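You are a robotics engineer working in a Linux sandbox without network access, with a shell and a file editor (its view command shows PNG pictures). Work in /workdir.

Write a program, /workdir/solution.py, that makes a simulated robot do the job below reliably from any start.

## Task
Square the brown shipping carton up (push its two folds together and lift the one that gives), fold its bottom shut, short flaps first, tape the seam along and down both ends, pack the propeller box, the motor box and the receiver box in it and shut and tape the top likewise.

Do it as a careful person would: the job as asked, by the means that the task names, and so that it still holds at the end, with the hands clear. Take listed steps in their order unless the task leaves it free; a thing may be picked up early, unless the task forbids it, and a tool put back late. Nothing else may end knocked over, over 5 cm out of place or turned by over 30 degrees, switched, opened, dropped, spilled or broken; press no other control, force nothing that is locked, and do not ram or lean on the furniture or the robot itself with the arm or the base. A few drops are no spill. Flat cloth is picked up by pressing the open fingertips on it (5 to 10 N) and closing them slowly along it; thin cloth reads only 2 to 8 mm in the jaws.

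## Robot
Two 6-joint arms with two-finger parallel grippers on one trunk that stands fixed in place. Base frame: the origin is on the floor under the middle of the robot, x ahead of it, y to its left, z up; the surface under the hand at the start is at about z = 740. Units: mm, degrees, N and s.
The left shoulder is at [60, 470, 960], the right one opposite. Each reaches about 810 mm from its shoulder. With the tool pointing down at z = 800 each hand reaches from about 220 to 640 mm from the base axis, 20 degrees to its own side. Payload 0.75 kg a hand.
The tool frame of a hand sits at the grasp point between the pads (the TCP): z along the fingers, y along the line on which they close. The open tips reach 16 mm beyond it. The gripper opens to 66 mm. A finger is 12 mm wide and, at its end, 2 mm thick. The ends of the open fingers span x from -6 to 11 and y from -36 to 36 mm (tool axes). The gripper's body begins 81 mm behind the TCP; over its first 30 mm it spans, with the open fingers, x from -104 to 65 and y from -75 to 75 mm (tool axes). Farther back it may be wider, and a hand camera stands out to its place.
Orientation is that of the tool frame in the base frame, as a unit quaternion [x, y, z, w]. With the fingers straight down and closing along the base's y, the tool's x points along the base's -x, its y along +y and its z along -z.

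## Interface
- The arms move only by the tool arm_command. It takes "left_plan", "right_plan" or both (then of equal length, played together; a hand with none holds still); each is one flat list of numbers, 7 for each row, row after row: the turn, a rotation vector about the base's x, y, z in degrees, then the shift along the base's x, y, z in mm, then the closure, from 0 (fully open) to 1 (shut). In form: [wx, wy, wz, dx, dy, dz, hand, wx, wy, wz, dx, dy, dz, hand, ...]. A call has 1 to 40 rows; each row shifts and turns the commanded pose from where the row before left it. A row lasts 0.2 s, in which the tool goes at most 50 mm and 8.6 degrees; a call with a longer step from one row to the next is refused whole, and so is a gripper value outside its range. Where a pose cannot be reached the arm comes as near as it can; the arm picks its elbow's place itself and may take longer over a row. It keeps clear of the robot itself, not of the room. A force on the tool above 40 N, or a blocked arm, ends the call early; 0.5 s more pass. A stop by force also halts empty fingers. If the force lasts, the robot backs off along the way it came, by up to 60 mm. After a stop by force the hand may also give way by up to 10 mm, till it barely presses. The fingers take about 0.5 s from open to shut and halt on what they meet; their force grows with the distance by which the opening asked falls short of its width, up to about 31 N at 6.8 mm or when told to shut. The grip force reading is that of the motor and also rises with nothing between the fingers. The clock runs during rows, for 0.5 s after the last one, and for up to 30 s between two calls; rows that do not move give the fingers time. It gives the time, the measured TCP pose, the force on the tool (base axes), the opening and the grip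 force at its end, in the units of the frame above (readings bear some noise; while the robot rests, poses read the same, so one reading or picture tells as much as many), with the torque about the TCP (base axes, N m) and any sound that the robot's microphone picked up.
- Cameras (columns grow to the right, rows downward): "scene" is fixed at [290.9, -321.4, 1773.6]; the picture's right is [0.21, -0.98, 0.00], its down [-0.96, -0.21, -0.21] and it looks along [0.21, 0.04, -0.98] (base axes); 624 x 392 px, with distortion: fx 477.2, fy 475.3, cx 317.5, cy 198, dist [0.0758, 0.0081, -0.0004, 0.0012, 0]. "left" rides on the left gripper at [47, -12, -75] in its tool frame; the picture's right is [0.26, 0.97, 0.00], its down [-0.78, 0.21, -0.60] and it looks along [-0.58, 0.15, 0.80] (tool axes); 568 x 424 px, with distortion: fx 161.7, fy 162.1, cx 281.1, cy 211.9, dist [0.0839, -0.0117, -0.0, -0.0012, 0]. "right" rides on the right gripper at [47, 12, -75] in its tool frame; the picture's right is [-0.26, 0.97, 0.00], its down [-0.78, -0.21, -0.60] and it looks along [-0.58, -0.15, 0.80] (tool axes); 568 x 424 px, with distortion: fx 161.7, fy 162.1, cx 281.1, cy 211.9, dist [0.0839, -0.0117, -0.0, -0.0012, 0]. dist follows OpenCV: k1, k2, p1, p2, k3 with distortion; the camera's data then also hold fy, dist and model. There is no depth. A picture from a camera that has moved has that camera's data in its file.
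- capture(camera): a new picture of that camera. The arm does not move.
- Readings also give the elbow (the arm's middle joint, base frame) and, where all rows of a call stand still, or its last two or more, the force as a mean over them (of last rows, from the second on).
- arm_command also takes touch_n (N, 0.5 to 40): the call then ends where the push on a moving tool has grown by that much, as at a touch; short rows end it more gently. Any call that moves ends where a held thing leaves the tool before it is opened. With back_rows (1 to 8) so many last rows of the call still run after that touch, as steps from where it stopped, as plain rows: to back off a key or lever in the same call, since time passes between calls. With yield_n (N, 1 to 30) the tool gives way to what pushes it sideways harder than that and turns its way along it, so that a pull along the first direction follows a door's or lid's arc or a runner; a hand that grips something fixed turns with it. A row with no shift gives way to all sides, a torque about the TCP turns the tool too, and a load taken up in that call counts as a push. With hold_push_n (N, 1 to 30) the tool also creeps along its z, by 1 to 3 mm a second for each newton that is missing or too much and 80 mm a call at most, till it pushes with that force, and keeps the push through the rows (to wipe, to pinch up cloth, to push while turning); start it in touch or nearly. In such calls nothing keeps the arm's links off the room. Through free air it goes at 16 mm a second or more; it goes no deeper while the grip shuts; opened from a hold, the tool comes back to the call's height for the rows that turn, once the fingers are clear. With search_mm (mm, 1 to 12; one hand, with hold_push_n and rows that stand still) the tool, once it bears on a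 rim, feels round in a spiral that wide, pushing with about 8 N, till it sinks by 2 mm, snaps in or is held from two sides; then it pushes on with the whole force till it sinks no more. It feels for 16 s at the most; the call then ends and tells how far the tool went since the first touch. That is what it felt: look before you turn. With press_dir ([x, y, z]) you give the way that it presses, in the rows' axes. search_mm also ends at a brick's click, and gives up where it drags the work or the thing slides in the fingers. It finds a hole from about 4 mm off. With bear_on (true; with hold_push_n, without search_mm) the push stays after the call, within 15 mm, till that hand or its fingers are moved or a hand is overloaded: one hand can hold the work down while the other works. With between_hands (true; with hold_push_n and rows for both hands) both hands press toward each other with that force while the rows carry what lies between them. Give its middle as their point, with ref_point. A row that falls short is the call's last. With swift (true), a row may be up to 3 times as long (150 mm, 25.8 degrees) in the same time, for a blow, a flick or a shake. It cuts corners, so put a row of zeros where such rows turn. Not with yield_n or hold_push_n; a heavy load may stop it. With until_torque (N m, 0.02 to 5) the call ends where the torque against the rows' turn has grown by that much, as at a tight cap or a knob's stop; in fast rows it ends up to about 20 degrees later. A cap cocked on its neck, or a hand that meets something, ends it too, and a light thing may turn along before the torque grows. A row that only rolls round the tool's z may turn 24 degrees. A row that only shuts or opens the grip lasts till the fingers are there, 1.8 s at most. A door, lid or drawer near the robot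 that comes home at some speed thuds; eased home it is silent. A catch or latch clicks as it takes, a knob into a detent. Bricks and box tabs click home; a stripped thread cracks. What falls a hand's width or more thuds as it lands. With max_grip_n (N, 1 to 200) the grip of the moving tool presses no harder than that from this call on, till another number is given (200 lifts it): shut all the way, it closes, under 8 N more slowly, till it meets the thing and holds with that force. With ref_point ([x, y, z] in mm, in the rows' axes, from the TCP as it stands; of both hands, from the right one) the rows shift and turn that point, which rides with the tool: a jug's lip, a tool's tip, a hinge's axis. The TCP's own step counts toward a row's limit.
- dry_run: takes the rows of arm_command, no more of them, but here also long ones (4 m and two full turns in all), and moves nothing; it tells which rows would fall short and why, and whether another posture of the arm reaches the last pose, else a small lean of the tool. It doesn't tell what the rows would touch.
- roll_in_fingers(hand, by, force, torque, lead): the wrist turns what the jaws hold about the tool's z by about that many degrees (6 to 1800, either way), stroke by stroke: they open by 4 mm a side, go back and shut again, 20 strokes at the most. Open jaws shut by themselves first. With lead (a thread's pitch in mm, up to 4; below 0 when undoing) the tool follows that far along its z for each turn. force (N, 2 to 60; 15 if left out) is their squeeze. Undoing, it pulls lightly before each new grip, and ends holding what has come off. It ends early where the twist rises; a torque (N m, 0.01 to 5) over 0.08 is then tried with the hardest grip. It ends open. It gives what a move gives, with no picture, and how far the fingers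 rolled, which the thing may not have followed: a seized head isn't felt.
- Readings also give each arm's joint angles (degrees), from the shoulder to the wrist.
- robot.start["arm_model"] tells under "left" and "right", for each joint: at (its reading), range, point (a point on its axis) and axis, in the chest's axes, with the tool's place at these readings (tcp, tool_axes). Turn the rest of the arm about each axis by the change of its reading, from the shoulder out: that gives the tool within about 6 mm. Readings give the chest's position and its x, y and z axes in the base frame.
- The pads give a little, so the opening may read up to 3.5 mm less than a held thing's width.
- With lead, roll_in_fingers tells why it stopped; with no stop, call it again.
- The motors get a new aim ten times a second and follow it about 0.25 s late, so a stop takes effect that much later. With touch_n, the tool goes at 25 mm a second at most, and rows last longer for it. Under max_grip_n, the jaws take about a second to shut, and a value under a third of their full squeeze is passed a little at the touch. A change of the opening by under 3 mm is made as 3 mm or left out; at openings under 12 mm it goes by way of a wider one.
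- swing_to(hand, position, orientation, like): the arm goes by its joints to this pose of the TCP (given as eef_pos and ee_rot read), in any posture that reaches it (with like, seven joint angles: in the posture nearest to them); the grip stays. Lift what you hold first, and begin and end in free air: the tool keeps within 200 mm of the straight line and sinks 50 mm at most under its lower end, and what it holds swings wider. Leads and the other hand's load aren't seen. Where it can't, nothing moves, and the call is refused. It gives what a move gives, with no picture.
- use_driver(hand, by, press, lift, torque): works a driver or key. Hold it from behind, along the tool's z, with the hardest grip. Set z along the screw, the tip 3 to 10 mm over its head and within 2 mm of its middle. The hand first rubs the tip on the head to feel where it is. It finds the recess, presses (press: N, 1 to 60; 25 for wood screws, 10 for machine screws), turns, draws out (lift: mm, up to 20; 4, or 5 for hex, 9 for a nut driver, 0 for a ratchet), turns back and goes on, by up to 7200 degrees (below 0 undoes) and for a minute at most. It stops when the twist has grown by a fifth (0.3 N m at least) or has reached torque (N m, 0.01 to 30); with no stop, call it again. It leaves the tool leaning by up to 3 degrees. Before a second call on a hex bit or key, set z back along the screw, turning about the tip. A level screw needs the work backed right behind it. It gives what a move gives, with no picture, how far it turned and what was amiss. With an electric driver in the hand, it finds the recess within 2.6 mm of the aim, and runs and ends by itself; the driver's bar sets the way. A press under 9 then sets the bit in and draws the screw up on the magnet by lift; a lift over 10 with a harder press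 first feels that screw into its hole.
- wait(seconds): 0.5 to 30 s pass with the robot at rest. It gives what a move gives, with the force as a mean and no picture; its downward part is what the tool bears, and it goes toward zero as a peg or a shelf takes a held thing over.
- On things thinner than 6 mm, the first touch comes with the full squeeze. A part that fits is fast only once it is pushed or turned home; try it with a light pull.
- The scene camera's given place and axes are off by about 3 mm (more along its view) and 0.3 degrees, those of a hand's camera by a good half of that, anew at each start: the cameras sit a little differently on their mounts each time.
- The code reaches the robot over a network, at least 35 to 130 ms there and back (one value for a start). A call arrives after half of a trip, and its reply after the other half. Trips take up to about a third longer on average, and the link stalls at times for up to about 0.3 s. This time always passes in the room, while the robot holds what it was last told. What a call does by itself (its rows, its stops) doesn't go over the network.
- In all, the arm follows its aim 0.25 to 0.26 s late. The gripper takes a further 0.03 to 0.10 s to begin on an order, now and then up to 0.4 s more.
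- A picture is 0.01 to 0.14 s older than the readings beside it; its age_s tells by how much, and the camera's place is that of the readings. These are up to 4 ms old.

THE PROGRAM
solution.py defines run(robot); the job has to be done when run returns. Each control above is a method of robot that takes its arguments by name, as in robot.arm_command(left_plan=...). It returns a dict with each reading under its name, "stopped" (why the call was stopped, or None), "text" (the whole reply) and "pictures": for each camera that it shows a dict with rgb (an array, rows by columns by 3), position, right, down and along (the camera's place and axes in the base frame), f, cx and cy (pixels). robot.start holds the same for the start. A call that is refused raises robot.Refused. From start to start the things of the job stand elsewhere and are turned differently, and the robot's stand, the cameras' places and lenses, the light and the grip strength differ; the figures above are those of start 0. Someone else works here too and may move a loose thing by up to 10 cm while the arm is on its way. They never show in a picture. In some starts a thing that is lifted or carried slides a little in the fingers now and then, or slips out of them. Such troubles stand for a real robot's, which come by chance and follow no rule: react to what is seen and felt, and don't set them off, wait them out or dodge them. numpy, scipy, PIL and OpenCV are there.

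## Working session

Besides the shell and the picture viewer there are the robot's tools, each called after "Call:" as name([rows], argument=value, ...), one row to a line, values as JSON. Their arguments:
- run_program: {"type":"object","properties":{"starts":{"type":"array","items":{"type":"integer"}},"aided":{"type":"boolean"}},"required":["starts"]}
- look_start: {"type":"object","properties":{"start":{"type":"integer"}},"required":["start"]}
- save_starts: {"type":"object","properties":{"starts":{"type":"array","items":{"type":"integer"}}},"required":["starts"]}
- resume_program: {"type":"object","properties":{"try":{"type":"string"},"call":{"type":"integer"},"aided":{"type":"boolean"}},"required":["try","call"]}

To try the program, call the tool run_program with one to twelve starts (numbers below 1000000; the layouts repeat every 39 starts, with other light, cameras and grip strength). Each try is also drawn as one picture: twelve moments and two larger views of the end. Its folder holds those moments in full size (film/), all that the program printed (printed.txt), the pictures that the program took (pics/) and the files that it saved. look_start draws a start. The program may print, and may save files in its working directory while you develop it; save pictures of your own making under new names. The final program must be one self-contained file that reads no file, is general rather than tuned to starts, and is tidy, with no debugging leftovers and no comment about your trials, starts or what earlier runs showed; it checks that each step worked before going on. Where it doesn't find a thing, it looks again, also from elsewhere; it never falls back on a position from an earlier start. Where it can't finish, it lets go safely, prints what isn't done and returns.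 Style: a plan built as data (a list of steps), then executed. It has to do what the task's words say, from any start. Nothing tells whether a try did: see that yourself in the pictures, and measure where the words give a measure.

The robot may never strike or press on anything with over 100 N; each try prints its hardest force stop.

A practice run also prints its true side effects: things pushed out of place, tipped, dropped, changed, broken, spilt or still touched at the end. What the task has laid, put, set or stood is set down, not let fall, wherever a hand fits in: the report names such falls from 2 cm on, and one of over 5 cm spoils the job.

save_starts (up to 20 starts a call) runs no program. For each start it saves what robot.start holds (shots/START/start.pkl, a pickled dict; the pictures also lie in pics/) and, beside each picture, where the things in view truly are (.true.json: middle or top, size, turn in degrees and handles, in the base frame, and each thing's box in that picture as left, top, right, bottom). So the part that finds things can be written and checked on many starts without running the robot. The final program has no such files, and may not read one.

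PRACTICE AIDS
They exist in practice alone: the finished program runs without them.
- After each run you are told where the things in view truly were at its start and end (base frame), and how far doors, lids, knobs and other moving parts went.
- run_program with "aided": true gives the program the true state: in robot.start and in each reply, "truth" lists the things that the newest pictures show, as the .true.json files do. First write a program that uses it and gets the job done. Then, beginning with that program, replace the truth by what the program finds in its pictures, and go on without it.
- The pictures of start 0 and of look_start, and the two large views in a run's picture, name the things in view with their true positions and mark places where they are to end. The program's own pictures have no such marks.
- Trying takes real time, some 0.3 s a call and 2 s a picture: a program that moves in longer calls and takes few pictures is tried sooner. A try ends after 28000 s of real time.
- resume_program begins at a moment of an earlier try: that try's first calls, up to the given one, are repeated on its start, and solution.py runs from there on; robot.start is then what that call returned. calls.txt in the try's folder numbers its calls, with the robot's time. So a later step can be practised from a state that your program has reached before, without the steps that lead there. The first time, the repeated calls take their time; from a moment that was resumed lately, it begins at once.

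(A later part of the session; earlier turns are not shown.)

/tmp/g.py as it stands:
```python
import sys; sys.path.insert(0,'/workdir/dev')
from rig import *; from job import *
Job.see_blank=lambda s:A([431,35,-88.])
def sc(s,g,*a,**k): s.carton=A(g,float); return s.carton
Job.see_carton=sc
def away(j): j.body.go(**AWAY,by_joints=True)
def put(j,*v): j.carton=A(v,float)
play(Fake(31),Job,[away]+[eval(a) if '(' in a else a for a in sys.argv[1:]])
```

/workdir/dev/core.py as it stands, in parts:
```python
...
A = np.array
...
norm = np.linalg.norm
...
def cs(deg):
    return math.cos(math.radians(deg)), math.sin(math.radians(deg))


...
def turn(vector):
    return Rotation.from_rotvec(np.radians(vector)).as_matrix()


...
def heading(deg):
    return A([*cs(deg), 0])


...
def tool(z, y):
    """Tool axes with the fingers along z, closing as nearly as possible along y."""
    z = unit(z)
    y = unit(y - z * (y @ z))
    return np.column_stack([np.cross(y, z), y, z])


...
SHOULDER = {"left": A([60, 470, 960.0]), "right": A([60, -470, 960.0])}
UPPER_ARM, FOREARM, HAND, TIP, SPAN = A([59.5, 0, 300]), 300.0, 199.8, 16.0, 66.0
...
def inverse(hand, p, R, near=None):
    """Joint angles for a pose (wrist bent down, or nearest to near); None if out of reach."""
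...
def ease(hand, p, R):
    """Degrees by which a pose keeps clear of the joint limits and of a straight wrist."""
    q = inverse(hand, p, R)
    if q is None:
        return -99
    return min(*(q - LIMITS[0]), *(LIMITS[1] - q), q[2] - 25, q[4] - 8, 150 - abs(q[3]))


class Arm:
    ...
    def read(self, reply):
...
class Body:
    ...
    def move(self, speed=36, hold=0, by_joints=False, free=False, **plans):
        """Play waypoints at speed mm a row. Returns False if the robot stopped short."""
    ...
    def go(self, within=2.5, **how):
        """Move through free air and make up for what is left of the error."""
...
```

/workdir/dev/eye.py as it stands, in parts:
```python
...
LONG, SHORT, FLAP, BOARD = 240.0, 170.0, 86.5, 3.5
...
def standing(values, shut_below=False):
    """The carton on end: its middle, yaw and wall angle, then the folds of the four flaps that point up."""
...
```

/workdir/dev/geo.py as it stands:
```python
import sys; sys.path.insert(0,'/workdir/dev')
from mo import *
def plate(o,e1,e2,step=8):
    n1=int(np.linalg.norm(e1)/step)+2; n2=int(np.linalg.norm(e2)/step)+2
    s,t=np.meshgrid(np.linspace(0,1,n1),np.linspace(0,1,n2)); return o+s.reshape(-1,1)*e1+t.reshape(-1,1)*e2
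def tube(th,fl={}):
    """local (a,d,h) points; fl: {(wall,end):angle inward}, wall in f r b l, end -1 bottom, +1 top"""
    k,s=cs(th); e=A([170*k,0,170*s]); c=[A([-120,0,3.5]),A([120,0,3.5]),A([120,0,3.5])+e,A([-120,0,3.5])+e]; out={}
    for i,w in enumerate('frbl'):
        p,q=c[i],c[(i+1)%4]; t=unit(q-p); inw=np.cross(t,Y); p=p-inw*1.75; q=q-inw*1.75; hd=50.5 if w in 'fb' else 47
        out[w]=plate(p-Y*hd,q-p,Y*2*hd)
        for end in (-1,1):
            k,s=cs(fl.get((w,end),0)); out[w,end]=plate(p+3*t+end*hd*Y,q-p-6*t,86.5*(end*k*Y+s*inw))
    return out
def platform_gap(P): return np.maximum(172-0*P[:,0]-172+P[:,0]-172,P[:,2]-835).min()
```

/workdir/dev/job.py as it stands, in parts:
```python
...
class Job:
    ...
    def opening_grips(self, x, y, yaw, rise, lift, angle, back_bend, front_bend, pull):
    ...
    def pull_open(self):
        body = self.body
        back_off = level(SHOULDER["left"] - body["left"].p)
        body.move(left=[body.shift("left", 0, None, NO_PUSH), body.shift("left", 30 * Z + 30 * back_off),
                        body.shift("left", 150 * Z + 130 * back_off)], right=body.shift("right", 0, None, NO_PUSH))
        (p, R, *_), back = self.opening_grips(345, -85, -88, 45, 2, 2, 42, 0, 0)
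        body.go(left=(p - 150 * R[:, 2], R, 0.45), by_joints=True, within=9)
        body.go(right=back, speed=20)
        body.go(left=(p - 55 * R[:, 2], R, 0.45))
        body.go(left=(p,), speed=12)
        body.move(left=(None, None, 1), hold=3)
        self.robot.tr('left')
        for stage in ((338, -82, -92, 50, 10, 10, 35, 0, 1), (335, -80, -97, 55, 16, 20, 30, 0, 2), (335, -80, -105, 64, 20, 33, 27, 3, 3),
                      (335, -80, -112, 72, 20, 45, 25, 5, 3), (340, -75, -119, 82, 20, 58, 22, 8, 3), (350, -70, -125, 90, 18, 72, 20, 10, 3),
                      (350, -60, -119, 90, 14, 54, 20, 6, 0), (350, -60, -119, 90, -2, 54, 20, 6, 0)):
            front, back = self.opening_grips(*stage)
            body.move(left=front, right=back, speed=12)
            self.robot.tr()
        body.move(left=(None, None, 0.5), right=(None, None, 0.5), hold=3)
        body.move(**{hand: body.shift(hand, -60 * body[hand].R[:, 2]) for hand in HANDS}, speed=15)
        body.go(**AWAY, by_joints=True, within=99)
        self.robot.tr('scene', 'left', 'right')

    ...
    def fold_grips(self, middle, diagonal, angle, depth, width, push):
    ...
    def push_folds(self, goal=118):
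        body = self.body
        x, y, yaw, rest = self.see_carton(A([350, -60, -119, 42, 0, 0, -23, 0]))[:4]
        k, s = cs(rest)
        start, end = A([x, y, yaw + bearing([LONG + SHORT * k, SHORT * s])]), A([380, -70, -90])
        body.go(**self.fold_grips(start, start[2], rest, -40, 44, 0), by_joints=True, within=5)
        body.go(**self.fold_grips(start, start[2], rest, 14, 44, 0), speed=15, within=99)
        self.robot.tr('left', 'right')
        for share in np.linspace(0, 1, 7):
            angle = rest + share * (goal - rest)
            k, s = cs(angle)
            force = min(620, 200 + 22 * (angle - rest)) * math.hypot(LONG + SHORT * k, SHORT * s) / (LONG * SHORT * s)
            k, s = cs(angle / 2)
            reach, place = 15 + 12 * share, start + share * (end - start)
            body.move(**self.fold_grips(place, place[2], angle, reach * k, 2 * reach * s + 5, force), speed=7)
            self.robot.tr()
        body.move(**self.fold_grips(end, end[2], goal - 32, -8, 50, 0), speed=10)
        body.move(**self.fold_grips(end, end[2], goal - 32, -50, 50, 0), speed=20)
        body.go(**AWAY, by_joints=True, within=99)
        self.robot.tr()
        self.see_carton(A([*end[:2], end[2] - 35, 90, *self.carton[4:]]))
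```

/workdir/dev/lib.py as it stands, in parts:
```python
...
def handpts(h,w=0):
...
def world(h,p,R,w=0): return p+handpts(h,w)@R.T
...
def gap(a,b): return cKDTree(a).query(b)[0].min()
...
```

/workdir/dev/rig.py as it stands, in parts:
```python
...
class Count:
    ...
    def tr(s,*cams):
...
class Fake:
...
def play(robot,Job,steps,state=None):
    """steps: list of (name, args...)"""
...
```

```bash
cd /workdir; dev/L; dev/V 3 0.9 1 2 4 6 9 -1
```

```text
/workdir/runs/040_start31
== push_folds
   carton [ 341.4  -63.9 -116.4   39.8   -0.2   -1.2  -24.6   -1.4] 0.97
[105 118s]  L p[381 182 881] e[0 1 -3] r[0 0 0] F[-6 3 2] w44 R p[302 -309 883] e[1 -1 0] r[0 0 0] F[3 0 3] w44
[106 120s]  L p[376 126 884] e[1 0 0] r[0 0 0] F[-6 4 3] w44 R p[309 -256 883] e[1 -1 -1] r[0 0 0] F[-6 -2 4] w44
    truth [319.0, 17.0, 876.0] -117.0 90 BBF=-23 BW=140 LW=40 RW=40
[109 121s] stopped in row 1 (left hand): the held thing left the tool;  L p[379 129 883] e[0 0 0] r[0 0 0] F[0 2 -2] w14 R p[310 -255 884] e[0 0 0] r[0 0 0] F[-2 0 -1] w1
    truth [344.0, 22.0, 876.0] -107.0 90 BBF=-24 BW=165 LW=15 RW=15
[111 123s]  L p[371 111 889] e[-3 -5 5] r[0 0 0] F[2 2 -6] w20 R p[321 -242 888] e[0 4 4] r[1 -1 0] F[-6 -4 4] w19
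    truth [342.0, 22.0, 876.0] -106.0 90 BBF=-24 BW=164 LW=16 RW=16
[113 124s]  L p[371 97 889] e[-4 -7 5] r[-1 -1 -1] F[8 -1 -6] w25 R p[333 -231 887] e[-2 6 4] r[1 -1 1] F[-7 -2 3] w26
    truth [343.0, 18.0, 876.0] -105.0 90 BBF=-24 BW=161 LW=19 RW=19
[115 126s]  L p[377 89 889] e[2 -1 5] r[-1 0 0] F[6 5 1] w33 R p[351 -224 889] e[4 0 5] r[1 -1 -1] F[-6 -8 5] w32
    truth [349.0, 19.0, 876.0] -105.0 90 BBF=-24 LBF=2 fTF=-2 BW=157 LW=23 RW=23
[117 127s]  L p[389 85 888] e[13 10 4] r[0 0 1] F[-7 21 2] w40 R p[375 -223 889] e[16 -12 6] r[1 -1 -3] F[-5 -16 5] w39
    truth [361.0, 16.0, 876.0] -105.0 89 BBF=-22 fBF=-4 LBF=5 fTF=-5 BW=152 LW=28 RW=28
[119 129s]  L p[400 78 888] e[23 20 4] r[0 0 3] F[-9 31 8] w48 R p[399 -223 890] e[29 -27 6] r[1 -1 -6] F[-3 -22 5] w45
    truth [372.0, 11.0, 876.0] -105.0 88 BBF=-21 fBF=-7 LBF=10 fTF=-8 BW=146 LW=34 RW=34
[121 130s] stopped in row 3 (right hand): the arm was blocked; the comm L p[404 69 887] e[0 0 0] r[0 0 0] F[-1 2 2] w51 R p[420 -230 887] e[0 0 0] r[0 0 0] F[11 -1 -5] w5
    truth [379.0, 0.0, 876.0] -101.0 89 BBF=-20 fBF=-6 LBF=8 fTF=-5 BW=146 LW=34 RW=34
[123 132s]  L p[379 102 890] e[2 -2 7] r[0 -2 0] F[7 -5 -5] w50 R p[379 -233 891] e[-5 11 8] r[0 -1 2] F[8 2 -6] w50
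[124 133s]  L p[372 143 891] e[2 -2 7] r[-1 -2 0] F[6 -4 -6] w50 R p[385 -276 892] e[-5 10 8] r[0 -2 2] F[-8 1 2] w50
[125 138s]  L p[253 398 1052] e[3 -2 12] r[-1 1 -2] F[1 0 -4] w50 R p[244 -389 1050] e[-6 11 10] r[-1 0 2] F[5 2 2] w50
    truth [334.0, 11.0, 876.0] -104.0 90 BBF=-25 BW=152 LW=28 RW=28
   carton [ 372.7  -63.8 -123.7   91.6   -0.1   -0.7  -24.6   -1.4] 0.07
   saved 127
```

View /workdir/v/a.png

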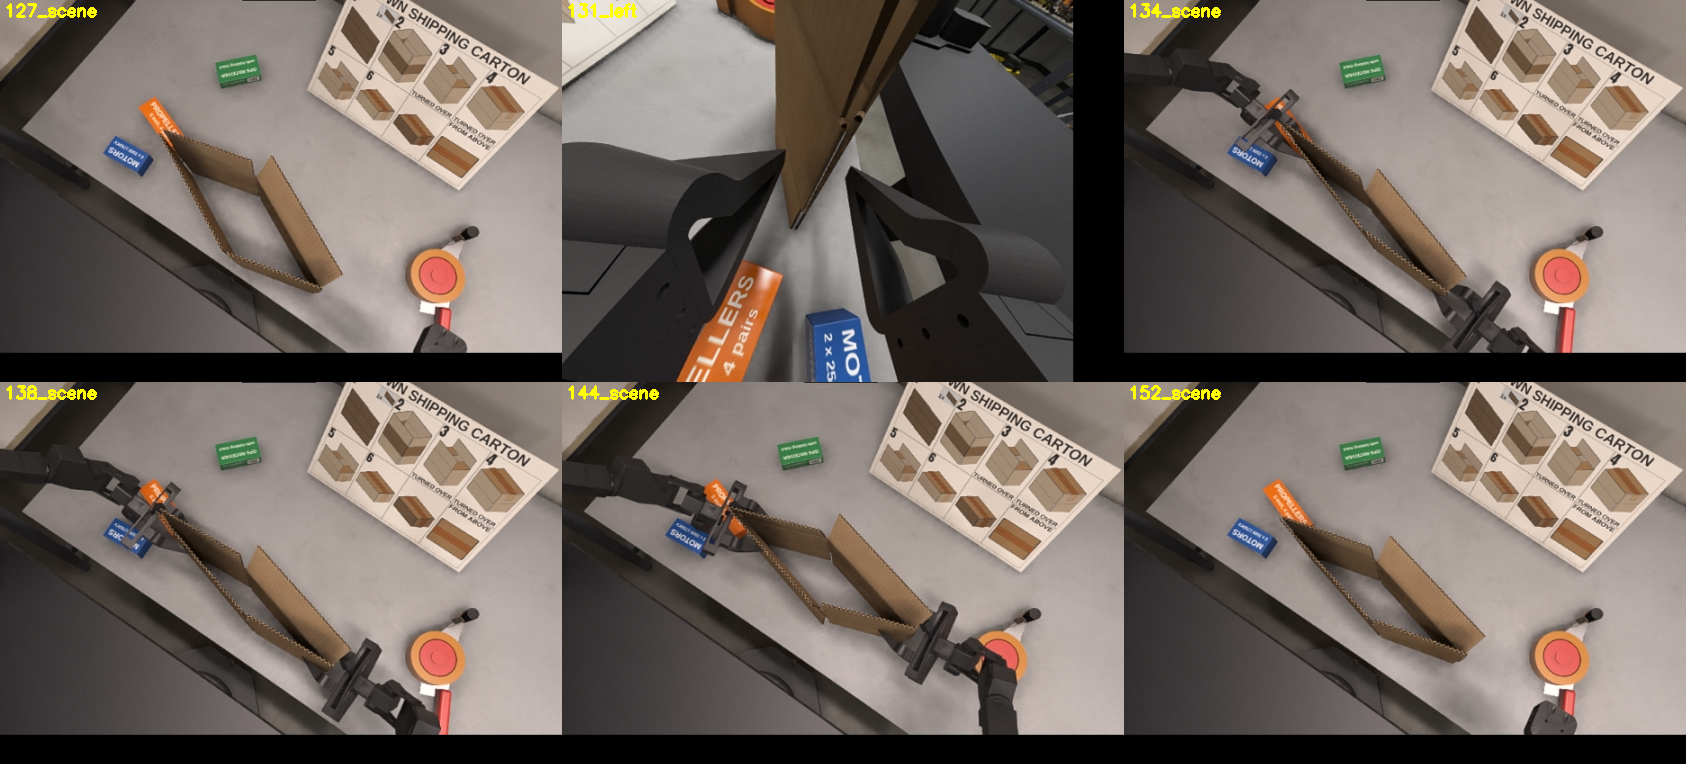

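```bash
cd /workdir; cat > /tmp/o.py <<'E'
import sys; sys.path.insert(0,'/workdir/dev')
from rig import *; from job import *
j=Job(Count(Fake(31)))
for th in (72,90,105,118):
  res=[]
  for x in (350,390):
    for y in range(-140,21,20):
      for yaw in range(-175,-110,8):
        for bb,fb in ((20,10),(10,20),(20,20)):
          f,b=j.opening_grips(x,y,yaw,90,18,th,bb,fb,0)
          e=min(ease('left',*f[:2]),ease('right',*b[:2]))
          if e>5:
            g=lib.gap(lib.world('left',*f[:2]),lib.world('right',*b[:2]))
            res.append((min(e,g/2),x,y,yaw,bb,fb,int(e),int(g),inverse('left',*f[:2]).round(),inverse('right',*b[:2]).round()))
  res.sort(key=lambda r:-r[0])
  for x in (350,390):
    for r in [r for r in res if r[1]==x][:2]: print(th,*r[1:])
E
python3 /tmp/o.py
```

```text
72 350 -20 -159 20 20 53 122 [-51.  12.  89. -34.  73. 121.] [40. 10. 87. 18. 73. 16.]
72 350 -40 -159 20 20 53 122 [-53.  15.  84. -34.  73. 119.] [38.  8. 90. 19. 73. 14.]
72 390 -20 -159 20 20 49 122 [-47.  17.  81. -34.  77. 124.] [37. 16. 78. 19. 76. 14.]
72 390 0 -159 20 20 49 122 [-45.  14.  86. -34.  77. 126.] [39. 19. 74. 18. 77. 16.]
90 350 -60 -159 20 20 51 128 [-58.  16.  83. -33.  71. 115.] [34. 10. 87. 19. 75. 10.]
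90 350 -40 -159 20 20 51 128 [-56.  13.  87. -34.  70. 117.] [37. 13. 84. 19. 75. 13.]
90 390 -60 -159 20 20 47 128 [-53.  21.  76. -34.  75. 117.] [31. 17. 78. 19. 78.  8.]
90 390 -40 -159 20 20 47 128 [-52.  18.  81. -34.  74. 119.] [34. 19. 74. 19. 79. 11.]
105 350 -40 -167 20 20 51 122 [-56.  14.  87. -34.  75. 124.] [37. 12. 85. 17. 72. 21.]
105 350 -60 -167 20 20 50 122 [-57.  17.  82. -34.  75. 122.] [35. 10. 88. 18. 72. 19.]
105 390 -40 -167 20 20 46 122 [-52.  18.  80. -34.  79. 126.] [34. 19. 75. 18. 76. 19.]
105 390 -60 -167 20 20 46 122 [-53.  21.  75. -34.  80. 124.] [32. 16. 78. 18. 75. 17.]
118 350 -40 -167 20 20 52 119 [-59.  14.  87. -34.  74. 122.] [37. 16. 79. 17. 74. 22.]
118 350 -60 -167 20 20 51 119 [-60.  17.  82. -34.  74. 120.] [35. 14. 82. 18. 73. 19.]
118 390 -60 -167 20 20 47 119 [-56.  21.  75. -34.  78. 122.] [32. 20. 72. 18. 77. 17.]
118 390 -80 -167 20 20 44 119 [-57.  25.  70. -34.  79. 120.] [30. 18. 76. 18. 77. 15.]
```

```bash
cd /workdir; python3 - <<'E'
s=open('dev/job.py').read()
a=s.index('        for stage in ((338'); b=s.index('        body.move(left=(None, None, 0.5), right')
s=s[:a]+'''        stages = [self.opening_grips(*stage) for stage in (
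            (338, -82, -92, 50, 10, 10, 35, 0, 1), (335, -80, -97, 55, 16, 20, 30, 0, 2), (335, -80, -105, 64, 20, 33, 27, 3, 3),
            (335, -80, -112, 72, 20, 45, 25, 5, 3), (340, -75, -121, 82, 20, 58, 22, 8, 3), (350, -70, -131, 90, 18, 75, 20, 10, 3),
            (360, -65, -142, 90, 18, 92, 20, 12, 3), (365, -60, -148, 90, 18, 104, 20, 12, 3), (370, -55, -140, 90, 16, 88, 20, 6, 1),
            (375, -50, -131, 90, 12, 74, 20, 2, 0), (375, -50, -131, 90, 1, 74, 20, 2, 0))]
        for part in (stages[:8], stages[8:]):
            body.move(left=[front for front, _ in part], right=[back for _, back in part], speed=12)
            self.robot.tr()
'''+s[b:]
s=s.replace("self.robot.tr('scene', 'left', 'right')","self.robot.tr()")
s=s.replace("A([350, -60, -119, 42, 0, 0, -23, 0])","A([375, -50, -131, 72, 0, 0, -23, 0])")
a=s.index('        body.go(**self.fold_grips(start, start[2], rest, -40'); b=s.index('        body.move(**self.fold_grips(end, end[2], goal - 32, -8')
s=s[:a]+'''        body.go(**self.fold_grips(start, start[2], rest, -40, 24, 0), by_joints=True, within=5)
        body.go(**self.fold_grips(start, start[2], rest, 5, 24, 0), speed=15, within=3)
        for share in np.linspace(0, 1, 5):
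            angle = rest + share * (goal - rest)
            k, s = cs(angle)
            force = min(620, 200 + 22 * (angle - rest)) * math.hypot(LONG + SHORT * k, SHORT * s) / (LONG * SHORT * s)
            k, s = cs(angle / 2)
            reach, place = 10 / cs(rest / 2)[1] + 3 * share, start + share * (end - start)
            body.move(**self.fold_grips(place, place[2], angle, reach * k, 2 * reach * s + 4, force), speed=7)
            self.robot.tr()
'''+s[b:]
s=s.replace("body.move(**self.fold_grips(end, end[2], goal - 32, -8, 50, 0), speed=10)","body.move(**self.fold_grips(end, end[2], goal - 32, -8, 44, 0), speed=10)")
s=s.replace("goal - 32, -50, 50, 0","goal - 32, -50, 44, 0").replace("A([380, -70, -90])","A([380, -70, -92])")
open('dev/job.py','w').write(s)
E
cat > solution.py <<'E'
import sys; sys.path.insert(0,'/workdir/dev')
from rig import *; from job import *
def run(robot):
    play(robot,Job,['pull_open','push_folds'],'039_start31/72.pkl')
E
python3 /tmp/g.py catch_flap pull_open push_folds 2>&1 | grep -v "^\[" | cut -c9- | tail -18
```

```text
hh 40 plat 77 tab 172 thing 999 l[-82  31  85  60  41 -21] q6>41
hh 40 plat 80 tab 175 thing 999 l[-82  31  85  60  41 -21] q6>41
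hh 42 plat 90 tab 185 thing 999 l[-64  25  68 -29  75  93] q6>36 r[33 24 66 20 85  0] q6>69
hh 75 plat 174 tab 267 thing 999 l[-59  33  56 -26  81  75] q6>77 r[ 32  30  60  20  92 -16] q6>87
hh 75 plat 174 tab 261 thing 999 l[-59  33  56 -26  81  75] q6>81 r[ 32  30  60  20  92 -16] q6>91
hh 81 plat 188 tab 276 thing 999 l[-56  32  48 -27  91  73] q6>83 r[ 30  33  45  21 104 -13] q6>95
hh 105 plat 215 tab 310 thing 999 l[-24 -36 126   4  81 -25] q6>81 r[ 24 -36 126  -4  81  25] q6>81
folds
hh 404 plat 74 tab 92 thing 999 l[-18  28 111 -82  63 -45] q6>63 r[  5  14 140  87  63  29] q6>63
hh 317 plat 77 tab 92 thing 999 l[-24  30 108 -86  59 -48] q6>59 r[ 14  15 138  95  59  30] q6>59
hh 294 plat 80 tab 92 thing 999 l[-26  30 107 -87  58 -48] q6>58 r[ 16  15 137  96  58  31] q6>58
hh 264 plat 86 tab 92 thing 999 l[-30  29 110 -93  53 -46] q6>53 r[ 16  18 132  91  60  34] q6>59
hh 234 plat 103 tab 92 thing 999 l[ -34   28  112 -101   48  -44] q6>48 r[ 17  20 127  86  63  37] q6>61
hh 206 plat 117 tab 92 thing 999 l[ -38   27  114 -110   43  -41] q6>43 r[ 17  23 121  81  66  40] q6>64
hh 175 plat 103 tab 92 thing 999 l[ -43   26  114 -122   37  -36] q6>37 r[ 18  27 114  76  69  42] q6>67
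hh 194 plat 106 tab 92 thing 999 l[ -32   24  120 -106   47  -39] q6>39 r[  8  23 122  76  69  38] q6>69
hh 339 plat 114 tab 92 thing 999 l[ -26   21  125 -103   51  -36] q6>49 r[  1  23 122  70  73  37] q6>71
hh 389 plat 101 tab 105 thing 999 l[-24 -36 126   4  81 -25] q6>53 r[ 24 -36 126  -4  81  25] q6>74
```

Call:
resume_program(try="039_start31", call=72, aided=true)

```text
start 31: the program ran to its end; ended at 133 s after 36 calls; force stops 0; side effects: none; picture: runs/041_start31/film.png
truly, at the start (base frame, mm): brown shipping carton middle [416.0, -46.0, 742.0], turned -87.0 degrees; propeller box middle [431.0, 207.0, 757.0], turned -108.0 degrees; brown shipping carton inside top [371.0, -48.0, 828.0], turned -87.0 degrees; motor box middle [327.0, 258.0, 760.0], turned 94.0 degrees; receiver box middle [642.0, 177.0, 755.0], turned 137.0 degrees; brown shipping carton left bottom flap middle [324.0, -15.0, 749.0], turned to 0.0 degrees (shut 90.0, open 0.0); brown shipping carton front bottom flap middle [322.0, -50.0, 742.0], turned to 0.0 degrees (shut 90.0, open 0.0); brown shipping carton left wall middle [414.0, -11.0, 749.0], turned to 2.0 degrees (shut 90.0, open 0.0); brown shipping carton back bottom flap middle [330.0, -220.0, 752.0], turned to 0.0 degrees (shut 90.0, open 0.0); brown shipping carton left top flap middle [504.0, -6.0, 749.0], turned to 0.0 degrees (shut 90.0, open 0.0); brown shipping carton back wall middle [424.0, -215.0, 752.0], turned to 178.0 degrees (shut 90.0, open 0.0); brown shipping carton front top flap middle [510.0, -41.0, 742.0], turned to 0.0 degrees (shut 90.0, open 0.0); brown shipping carton back top flap middle [518.0, -211.0, 752.0], turned to 0.0 degrees (shut 90.0, open 0.0)
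truly, at the end (base frame, mm): brown shipping carton middle [312.0, -11.0, 876.0], turned -125.0 degrees; propeller box middle [430.0, 234.0, 757.0], turned -109.0 degrees; brown shipping carton inside top [383.0, -61.0, 921.0], turned -125.0 degrees; motor box middle [327.0, 258.0, 760.0], turned 94.0 degrees; receiver box middle [642.0, 177.0, 755.0], turned 137.0 degrees; brown shipping carton right bottom flap middle [305.0, -169.0, 966.0], turned to 0.0 degrees (shut 90.0, open 0.0); brown shipping carton right wall middle [305.0, -170.0, 876.0], turned to 82.2 degrees (shut 90.0, open 0.0); brown shipping carton back bottom flap middle [453.0, -139.0, 967.0], turned to -23.4 degrees (shut 90.0, open 0.0); brown shipping carton right top flap middle [306.0, -169.0, 787.0], turned to 1.3 degrees (shut 90.0, open 0.0); red tape gun middle [443.0, -466.0, 769.0], turned 22.0 degrees; brown shipping carton back wall middle [439.0, -130.0, 876.0], turned to 97.8 degrees (shut 90.0, open 0.0); brown shipping carton front bottom flap middle [312.0, -11.0, 970.0], turned to -0.6 degrees (shut 90.0, open 0.0); brown shipping carton back top flap middle [439.0, -129.0, 783.0], turned to 0.8 degrees (shut 90.0, open 0.0); brown shipping carton left bottom flap middle [447.0, 29.0, 966.0], turned to -1.3 degrees (shut 90.0, open 0.0)
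truly, parts that move: brown shipping carton left bottom flap turns from 90 (shut) to 0 (open) degrees: 0 at the start, -1.4 to 0 on the way, -1.3 at the end; brown shipping carton front bottom flap turns from 90 (shut) to 0 (open) degrees: 0 at the start, -8.4 to 1.8 on the way, -0.6 at the end; brown shipping carton left wall turns from 90 (shut) to 0 (open) degrees: 2 at the start, 2 to 124.8 on the way, 82.2 at the end; brown shipping carton back bottom flap turns from 90 (shut) to 0 (open) degrees: 0 at the start, -62.6 to 0 on the way, -23.4 at the end; brown shipping carton left top flap turns from 90 (shut) to 0 (open) degrees: 0 at the start, -1.3 to 0 on the way, -1 at the end; brown shipping carton back wall turns from 90 (shut) to 0 (open) degrees: 178 at the start, 55.2 to 178 on the way, 97.8 at the end; brown shipping carton front top flap turns from 90 (shut) to 0 (open) degrees: 0 at the start, 0 to 1.5 on the way, 0.5 at the end; brown shipping carton back top flap turns from 90 (shut) to 0 (open) degrees: 0 at the start, -1.5 to 2.4 on the way, 0.8 at the end
```

```bash
cd /workdir; dev/L | tail -n +10
```

```text
[80 94s]  L p[255 -91 930] e[1 1 -1] r[0 0 0] F[-2 9 1] w36
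[81 95s]  L p[252 -92 930] e[-1 -1 -1] r[0 0 0] F[0 3 0] w2
    truth [343.0, 4.0, 840.0] -88.0 44 BBF=-41 fBF=2 BW=178 LW=2 RW=2
[83 100s]  L p[216 -40 1013] e[-6 -4 -9] r[1 1 1] F[7 -13 -1] w2 R p[438 -147 1019] e[-1 1 1] r[0 0 1] F[-11 -8 -2] w2
    truth [300.0, 0.0, 884.0] -147.0 90 BBF=-20 fBF=-8 BW=77 LW=103 RW=103
[85 103s]  L p[271 -42 1009] e[1 2 3] r[0 0 0] F[2 -2 4] w2 R p[445 -145 1010] e[3 1 8] r[1 -1 0] F[12 5 15] w3
    truth [330.0, 25.0, 877.0] -131.0 90 BBF=-21 BTF=2 BW=108 LW=72 RW=72
[87 104s]  L p[272 -43 1008] e[2 1 2] r[0 0 0] F[0 -1 0] w34 R p[442 -146 1003] e[0 0 1] r[0 0 0] F[3 1 3] w33
[88 106s]  L p[289 -23 1054] e[2 -1 -5] r[0 0 0] F[1 -2 -4] w34 R p[454 -163 1057] e[0 0 -1] r[0 0 0] F[-15 -8 -7] w33
[89 110s]  L p[250 400 1044] e[0 0 4] r[0 -1 0] F[4 -2 4] w34 R p[250 -400 1044] e[0 0 4] r[1 -1 0] F[6 3 4] w33
    truth [334.0, 22.0, 876.0] -129.0 90 BBF=-23 BW=117 LW=63 RW=63
   saved 90
== push_folds
   carton [ 371.6  -55.1 -129.1   63.2   -0.1   -0.8  -23.1   -0.9] 0.91
[92 116s]  L p[422 171 881] e[2 2 -3] r[0 0 0] F[-6 2 3] w25 R p[324 -279 883] e[0 1 0] r[0 0 0] F[2 0 3] w24
[93 117s]  L p[414 125 882] e[0 0 -2] r[0 0 0] F[-6 4 4] w25 R p[330 -235 882] e[0 0 -2] r[0 0 0] F[-6 -2 2] w24
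[94 118s]  L p[414 115 882] e[2 1 -2] r[0 0 0] F[-2 4 2] w24 R p[332 -225 883] e[1 -1 -1] r[0 0 0] F[-5 -4 2] w25
    truth [329.0, 20.0, 877.0] -134.0 90 BBF=-23 BW=108 LW=72 RW=72
[96 120s]  L p[398 95 881] e[-5 -4 -3] r[0 0 -1] F[8 -3 -6] w28 R p[341 -214 884] e[-3 3 0] r[0 0 1] F[-7 -2 3] w29
    truth [309.0, 4.0, 876.0] -137.0 90 BBF=-23 BW=91 LW=89 RW=89
[98 122s]  L p[390 80 881] e[-5 -3 -3] r[0 0 -1] F[9 -2 -6] w33 R p[353 -204 884] e[-3 3 1] r[0 0 0] F[-6 -3 2] w33
    truth [301.0, -10.0, 876.0] -137.0 90 BBF=-23 BW=80 LW=100 RW=100
[100 123s]  L p[384 62 882] e[-4 -1 -2] r[0 0 -1] F[8 -2 -6] w37 R p[363 -193 883] e[-4 3 -1] r[0 0 1] F[-8 -3 2] w37
    truth [294.0, -27.0, 876.0] -138.0 90 BBF=-23 BW=68 LW=112 RW=112
[102 124s]  L p[380 41 881] e[-3 -2 -3] r[0 0 0] F[7 -4 -6] w42 R p[373 -179 884] e[-4 4 0] r[0 0 1] F[-8 -4 3] w42
    truth [291.0, -45.0, 876.0] -140.0 90 BBF=-23 BW=55 LW=125 RW=125
[104 127s]  L p[382 104 881] e[-1 0 -3] r[0 1 0] F[5 -4 -6] w44 R p[376 -243 883] e[-2 1 -1] r[0 0 0] F[8 1 -6] w45
[105 128s]  L p[377 146 883] e[0 0 -1] r[0 0 0] F[6 -3 -6] w44 R p[381 -285 884] e[-2 1 0] r[0 0 0] F[-6 1 2] w45
[106 133s]  L p[248 401 1042] e[-2 1 2] r[0 0 0] F[3 -2 0] w44 R p[247 -401 1040] e[-3 -1 0] r[0 0 0] F[6 2 3] w45
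    truth [312.0, -11.0, 876.0] -125.0 90 BBF=-23 BW=98 RW=82
   carton [ 376.7  -67.3 -125.4   81.8    0.6   -1.   -24.2   -0.7] 0.9
   saved 108
```

```bash
cd /workdir; ls -t /tmp/*.py | head -40 | tr '\n' ' '; cat > dev/plan.py <<'E'
import sys; sys.path.insert(0,'/workdir/dev')
from rig import *; from job import *
import functools
@functools.lru_cache(None)
def hp(h,w): return lib.handpts(h,w)
def dist(P,solids):
    E=solids[:,1:]; L=norm(E,axis=2); U=E/L[...,None]
    c=np.einsum('psj,sij->psi',P[:,None]-solids[None,:,0],U); d=np.maximum(-c,c-L)
    return np.where((d<0).all(2),d.max(2),norm(np.maximum(d,0),axis=2))
def body_pts(h,p,R,w=0,skip=-12):
    P=hp(h,int(w)); P=P[P[:,2]<skip]; return p+P@R.T
def arm_pts(h,p,R):
    q=inverse(h,p,R); upper=turn(Z*q[0])@turn(Y*q[1]); e=SHOULDER[h]+upper@UPPER_ARM; w=p-HAND*R[:,2]
    return np.linspace(e,w,10)
def clear(h,p,R,solids,w=0,skip=-12): return dist(body_pts(h,p,R,w,skip),solids).min()
def ori(az,lean,roll):
    """tips swung toward az by lean; roll = bearing of the camera side (tool x) before leaning"""
    return turn(lean*np.cross(heading(az),Z))@tool(-Z,np.cross(-Z,heading(roll)))
E
cat dev/lay.py; python3 - <<'E'
import sys; sys.path.insert(0,'/workdir/dev')
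from plan import *
R=ori(0,30,180); print(R.round(2), ease('left',A([400,200,900.]),R))
E
```

```text
/tmp/o.py /tmp/g.py /tmp/v.py /tmp/b.py /tmp/t3.py /tmp/t4.py /tmp/t2.py /tmp/t.py /tmp/c3.py /tmp/c2.py /tmp/c.py /tmp/f.py /tmp/o3.py /tmp/o2.py /tmp/k.py /tmp/s.py import json,glob,numpy as np
def load(s):
    T={}
    for c in ('left','right','scene'):
        d=json.load(open(f'/workdir/shots/{s}/pics/000_{c}.true.json'))
        if isinstance(d,dict): d=d['things']
        for t in d: T[t['name'].replace('brown shipping carton','c').strip()]=t
    return T
if __name__=='__main__':
  for s in range(39):
    T=load(s); f=lambda k:'%4d %4d %4d'%(*T[k]['centre'][:2],T[k]['yaw']) if k in T else ' '*14
    print('%2d'%s,'|'.join(f(k) for k in ('c','leaflet','red tape gun','propeller box','motor box','receiver box')))
[[-0.9  0.   0.5]
 [ 0.   1.   0. ]
 [-0.5  0.  -0.9]] 32.03012165293714
```

```bash
cd /workdir; head -c 1500 /tmp/k.py; echo ------; head -c 1800 /tmp/o3.py; echo -----; cat runs/024_start25/solution.py | head -30; python3 dev/lay.py | cut -c1-48 | paste - - -
```

```text
import sys; sys.path.insert(0,'/workdir/dev')
from geo import *
gr=A([-54.5,-17,2])
GP=np.vstack([boxpts((-153,-24),(-29,-5),(-18,18)),[[37.5+55*cs(a)[0],7.5+55*cs(a)[1],z] for a in range(0,360,15) for z in (-29,25)],[[141.5-s*165,-50.5+s*22,-29] for s in np.linspace(0,1,12)]])
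HP=handpts('right',22)
path=[(-135,-50,72),(-135,12,72),(-60,12,65),(0,12,60),(70,12,50),(135,12,35),(135,-50,30),(135,-50,55)]
for inc in (50,90):
  T=guntool(inc); print('inc',inc)
  for az in (-180,-165,-150,-135,-120,-105,-90):
    t=rz(az)@X
    for cx in (340,380,420):
      row=''
      for cy in range(100,-261,-40):
        why=set(); xmax=0
        for top in (931,844):
          for s,h,psi in path:
            ro=A([cx,cy,top+h])+s*t; p,R=gunpose(ro,t,psi,T,gr); q=ik('right',p,R)
            if q is None or q[1]>66 or q[2]<20: why.add('R'); continue
            if q[2]>170: why.add('N')
            if q[4]<18 or abs(q[3])>172: why.add('s')
            if q[4]>122: why.add('6')
            G=R@T.T; P=np.vstack([ro+(GP-ROLLER)@G.T,p+HP@R.T])
            if platform_gap(P)<5: why.add('P')
            m=(P[:,1]<60)&(P[:,2]<1010); xmax=max([xmax,*(P[m,0]-(P[m,2]-740)*.5)])
        row+='%4s%4d'%(''.join(sorted(why)),xmax)
      print(az,cx,row)
------
import sys; sys.path.insert(0,'/tmp')
from o import *
HP={(h,w):handpts(h,w) for h in SH for w in (4,36)}
def W(h,p,R,w,up=False):
    P=HP[h,w]
    if up: P=P[P[:,2]<-12]
    return p+P@R.T
def stage(th,beta,yaw,cx,cy,pb,pf,ab,af,fr,fl_,show=False):
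    C=flat(yaw,beta); u,n,h=C.T; k,s=cs(th); mid=85*k*u+85*s*h
    o=A([cx,cy,0])-mid; o[2]=740+137*cs(beta)[1]+2
    fl={('b',-1):-pb,('f',-1):-pf}
    L=frontpinch(o,C,af,68,pf,fl_,1); R=backpinch(o,C,th,ab,68,pb,fr,-1); wl=36 if th==2 else 4
    T=tube(th,fl); cl=lambda skip:np.vstack([o+P[::3]@C.T for k,P in T.items() if k!=skip])
    if show: rep('open %d'%th,L,R,cl(('f',-1)),cl(('b',-1)),wl=wl,wr=4); print('     xmax %.0f'%cl(0)[:,0].max(),'o',o); return
    m=[]
    for hh,(p,Rr) in (('left',L),('right',R)):
        q=ik(hh,p,Rr); d=np.linalg.norm(p-200*Rr[:,2]-SH[hh]); m.append((590-d)/40)
        if q is not None: m.append((q[4]-10)/15)
    if min(m)<-1: return min(m)
    a=W('left',*L,wl); b=W('right',*R,4)
    m+=[(gap(a,b)-10)/25,(gap(W('left',*L,wl,1),cl(('f',-1)))-3)/13,(gap(W('right',*R,4,1),cl(('b',-1)))-3)/15,(515-cl(0)[:,0].max())/25,platform_gap(cl(0))/30]
    return min(m)+.02*np.minimum(m,2).sum()
from scipy.optimize import minimize
for ab,af,fr,fl_ in ((165,90,5,30),(165,90,0,40),(185,90,5,35)):
  print(ab,af,fr,fl_)
  for th,beta,yaw,pb,pf in ((2,45,-90,42,0),(20,55,-97,30,0),(45,72,-110,25,5),(70,90,-125,25,10)):
    f=lambda x:-stage(th,beta,x[0],x[1],x[2],pb,pf,ab,af,fr,fl_)
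    x0=A([yaw,360,-130.]); r=minimize(f,x0,method='Nelder-Mead',options=dict(maxfev=70,initial_simplex=x0+np.vstack([0*x0,np.diag([-12,25,30])])))
    print('   ',r.x,round(-r.fun,2)); stage(th,beta,*r.x,pb,pf,ab,af,fr,fl_,True)
-----
import sys; sys.path.insert(0,'/workdir/dev')
from mo import *
def run(robot):
    quiet(); b=Mo(robot)
    G=rz(-9); p0=A([499,-507,769])+G@GRIP; R0=G@guntool(90); t=-X
    RL=frame([0,-.5,-.85],y=[1,0,0])
    b.go(left=(A([470,10,830]),RL,0),right=(p0+Z*110,R0,.2))
    b.go(right=(p0,),v=12); b.tr('right'); gunrep(b)
    b.grip('right',1,5); b.tr('right'); gunrep(b)
    b.by("right",Z*170,v=15); b.tr('right'); gunrep(b)
    b.move(right=[gunpose(A([560,-170,850.]),t,45)],v=20,w=5); b.tr('right'); gunrep(b)
    b.move(left=(A([470,10,775]),)); b.move(left=(A([470,10,752]),),v=3)
    b.go(right=gunpose(A([560,-170,790.]),t,45),v=10); b.tr('left','right'); gunrep(b); b.save()
    for z in (770,760,750):
        b.move(right=gunpose(A([560,-170,z]),t,45),v=3); b.tr('left'); gunrep(b)
    for x in (540,510,470):
        b.move(right=gunpose(A([x,-170,750]),t,45),v=5); b.tr('left','scene'); gunrep(b)
    b.move(right=gunpose(A([440,-170,800]),t,45),v=5); b.tr('left','scene'); gunrep(b); b.save('s2')
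 0  500 -244  -83|              |              |	 1               | 768 -207  -92| 469 -577  -13|	 2  258 -121  -90| 692 -157  -99|              |
 3  435 -105  -90|              | 454 -546   10|	 4  358 -122  -87|              |              |	 5  362 -232  -94| 635 -267  -91| 430 -654   -4|
 6               |              |              |	 7  358  -87  -90|              |              |	 8  373 -100  -83|              | 442 -481   -2|
 9  385 -105  -90| 764 -190  -90| 404 -546   10|	10  385 -105  -90|              |              |	11  385 -155  -90|              |              |
12  294 -168  -80| 688 -273  -94| 448 -584   -2|	13               |              |              |	14               | 714 -290  -90| 354 -646   10|
15               |              |              |	16  445 -147  -95|              |              |	17  466 -110  -71|              |              |
18  421 -167 -111|              |              |	19  388 -232  -64| 742 -264  -86|              |	20  369   26  -88| 751 -116  -73|              |
21               |              | 442 -565    8|	22  336  -79 -102|              | 475 -531  -15|	23  435 -155  -90|              | 454 -596   10|
24  400 -160  -94|              |              |	25  496  -22  -94|              |              |	26  459  -86  -75|              |              |
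27               |              |              |	28  292 -133  -76|              |              |	29  435 -155  -90|              |              |
30  434 -237 -124|              |              |	31  416  -46  -87|              |              |	32               |              |              |
33  388 -110  -74|              |              |	34               | 756 -202  -95| 557 -583   34|	35  327 -186  -90| 710 -172  -89|              |
36               |              |              |	37  412 -127  -75|              |              |	38               |              |              |
```

```bash
cd /workdir; cat > /tmp/s1.py <<'E'
import sys; sys.path.insert(0,'/workdir/dev')
from plan import *
yaw=-132; m=A([360,-30,0.]); u=heading(yaw); h=np.cross(Z,u)
def ev(hand,kind,az,lean,roll,off,show=False):
    sd=SIDE[hand]; inward=sd*(u if kind=='s' else h); lat=h if kind=='s' else u
    R=ori(yaw+az,lean,yaw+roll); e=99; c=99; qs=[]
    for low in (0,1):
        zc=TABLE+HINGE_LONG+(0 if low else FLAP)
        hinge=m-inward*(121.75 if kind=='s' else 86.75)+(zc+(47 if kind=='s' else 50.5))*Z+off*lat
        for f in ((-12,20,55,90,132) if kind=='s' else (-30 if hand=='right' else -12,20,55,90)):
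            k,s=cs(f); r=55 if kind=='s' else 62
            tip=hinge+r*(k*Z+s*inward)+6*(s*Z-k*inward); p=tip-R@[3.5,0,16]
            e=min(e,ease(hand,p,R))
            if e<0: return -99,
            fl=[0,max(f,0),-23,max(f,0)] if kind=='s' else [max(f,0),90,max(f,-23),90]
            S=standing([*m[:2],yaw,90,*fl],low); c=min(c,clear(hand,p,R,S,0,-25)); qs.append(inverse(hand,p,R))
    return min(e,c*1.5)+.05*(e+c),int(e),int(c),qs[0].round(),qs[-1].round()
for kind in 'sl':
  for hand in HANDS:
    res=[(*ev(hand,kind,az,lean,roll,off),az,lean,roll,off) for az in range(-180,180,30) for lean in (15,25,35) for roll in range(-180,180,45) for off in ((0,15,30) if kind=='s' else (0,))]
    res.sort(key=lambda r:-r[0])
    for off in ((0,15,30) if kind=='s' else (0,)):
      for r in [r for r in res if r[-1]==off][:3]: print(kind,hand,round(r[0]),*r[1:])
E
time python3 /tmp/s1.py
```

```text
s left 12 12 7 [-51.  41.  42.  14.  92.  -7.] [-57.  50.  59.  16.  68. -20.] 150 15 -90 0
s left 12 20 6 [-40.  39.  45. -13.  88.   1.] [-47.  46.  66. -14.  60.   1.] 30 15 -90 0
s left 6 20 3 [-40.  39.  46. -13.  88. -43.] [-47.  46.  67. -14.  60. -43.] 30 15 -45 0
s left 18 18 11 [-48.  38.  47.   9.  83.  -7.] [-55.  47.  63.  12.  59. -18.] 120 15 -90 15
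s left 18 22 11 [-42.  37.  49.  -7.  81.  -0.] [-49.  45.  67.  -7.  54.  -4.] 60 15 -90 15
s left 15 25 8 [-45.  35.  52.   1.  78.  -4.] [-52.  44.  69.   3.  52. -12.] 90 15 -90 15
s left 16 16 9 [-42.  41.  42.  -7.  84. -90.] [-49.  48.  63.  -7.  56. -93.] 60 15 0 30
s left 16 15 9 [-43.  41.  42.  -7.  84.  89.] [-49.  48.  62.  -7.  56.  86.] 60 15 -180 30
s left 15 13 10 [-43.  42.  40.  -7.  85.  44.] [-49.  48.  61.  -7.  57.  41.] 60 15 -135 30
s right 22 28 12 [ 55.  -1. 105.   7.  62.   5.] [ 54.  25. 106.  10.  36.  -1.] -150 15 0 0
s right 19 34 11 [ 52.  12.  88.  13.  86. -88.] [ 51.  36.  86.  15.  66. -94.] -60 15 90 0
s right 19 36 11 [ 52.   2. 102.  13.  68. -90.] [ 52.  27. 102.  18.  45. -98.] -120 15 90 0
s right 22 26 13 [ 58.  -2. 106.  -3.  61.  11.] [ 56.  24. 107.  -4.  34.  11.] -180 15 0 15
s right 19 31 11 [ 62.  15.  85. -11.  91. 104.] [ 60.  37.  82. -12.  71. 107.] 60 15 -90 15
s right 19 41 11 [ 64.   4.  99. -15.  74. 110.] [ 61.  29.  99. -19.  50. 115.] 120 15 -90 15
s right 22 31 12 [ 59.   0. 104. -11.  65.  15.] [ 58.  25. 105. -15.  40.  20.] 150 15 0 30
s right 19 32 11 [ 60.  14.  86. -11.  90. 103.] [ 58.  37.  83. -12.  70. 105.] 60 15 -90 30
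s right 19 41 11 [ 61.   4. 100. -15.  73. 107.] [ 60.  28.  99. -19.  49. 114.] 120 15 -90 30
l left 38 34 28 [-76.  13.  91.  35.  63. -91.] [-70.  35.  83.  40.  49. -97.] 120 35 -45 0
l left 38 34 23 [-76.  13.  92.  35.  63. 133.] [-71.  35.  84.  41.  48. 126.] 120 35 90 0
l left 37 34 25 [-76.  13.  92.  35.  63.  88.] [-71.  36.  84.  41.  49.  82.] 120 35 135 0
l right 32 35 19 [ 33.  30.  62.  24.  81. -18.] [ 44.  34.  82.  27.  56. -18.] -120 25 0 0
l right 31 30 18 [ 37.  33.  56.  14.  87. -11.] [48. 36. 76. 15. 61. -7.] -120 15 0 0
l right 30 36 18 [29. 29. 68. 35. 78. 20.] [40. 33. 87. 42. 53. 13.] -120 35 -45 0
real	0m20.176s
user	0m20.317s
sys	0m0.020s
```

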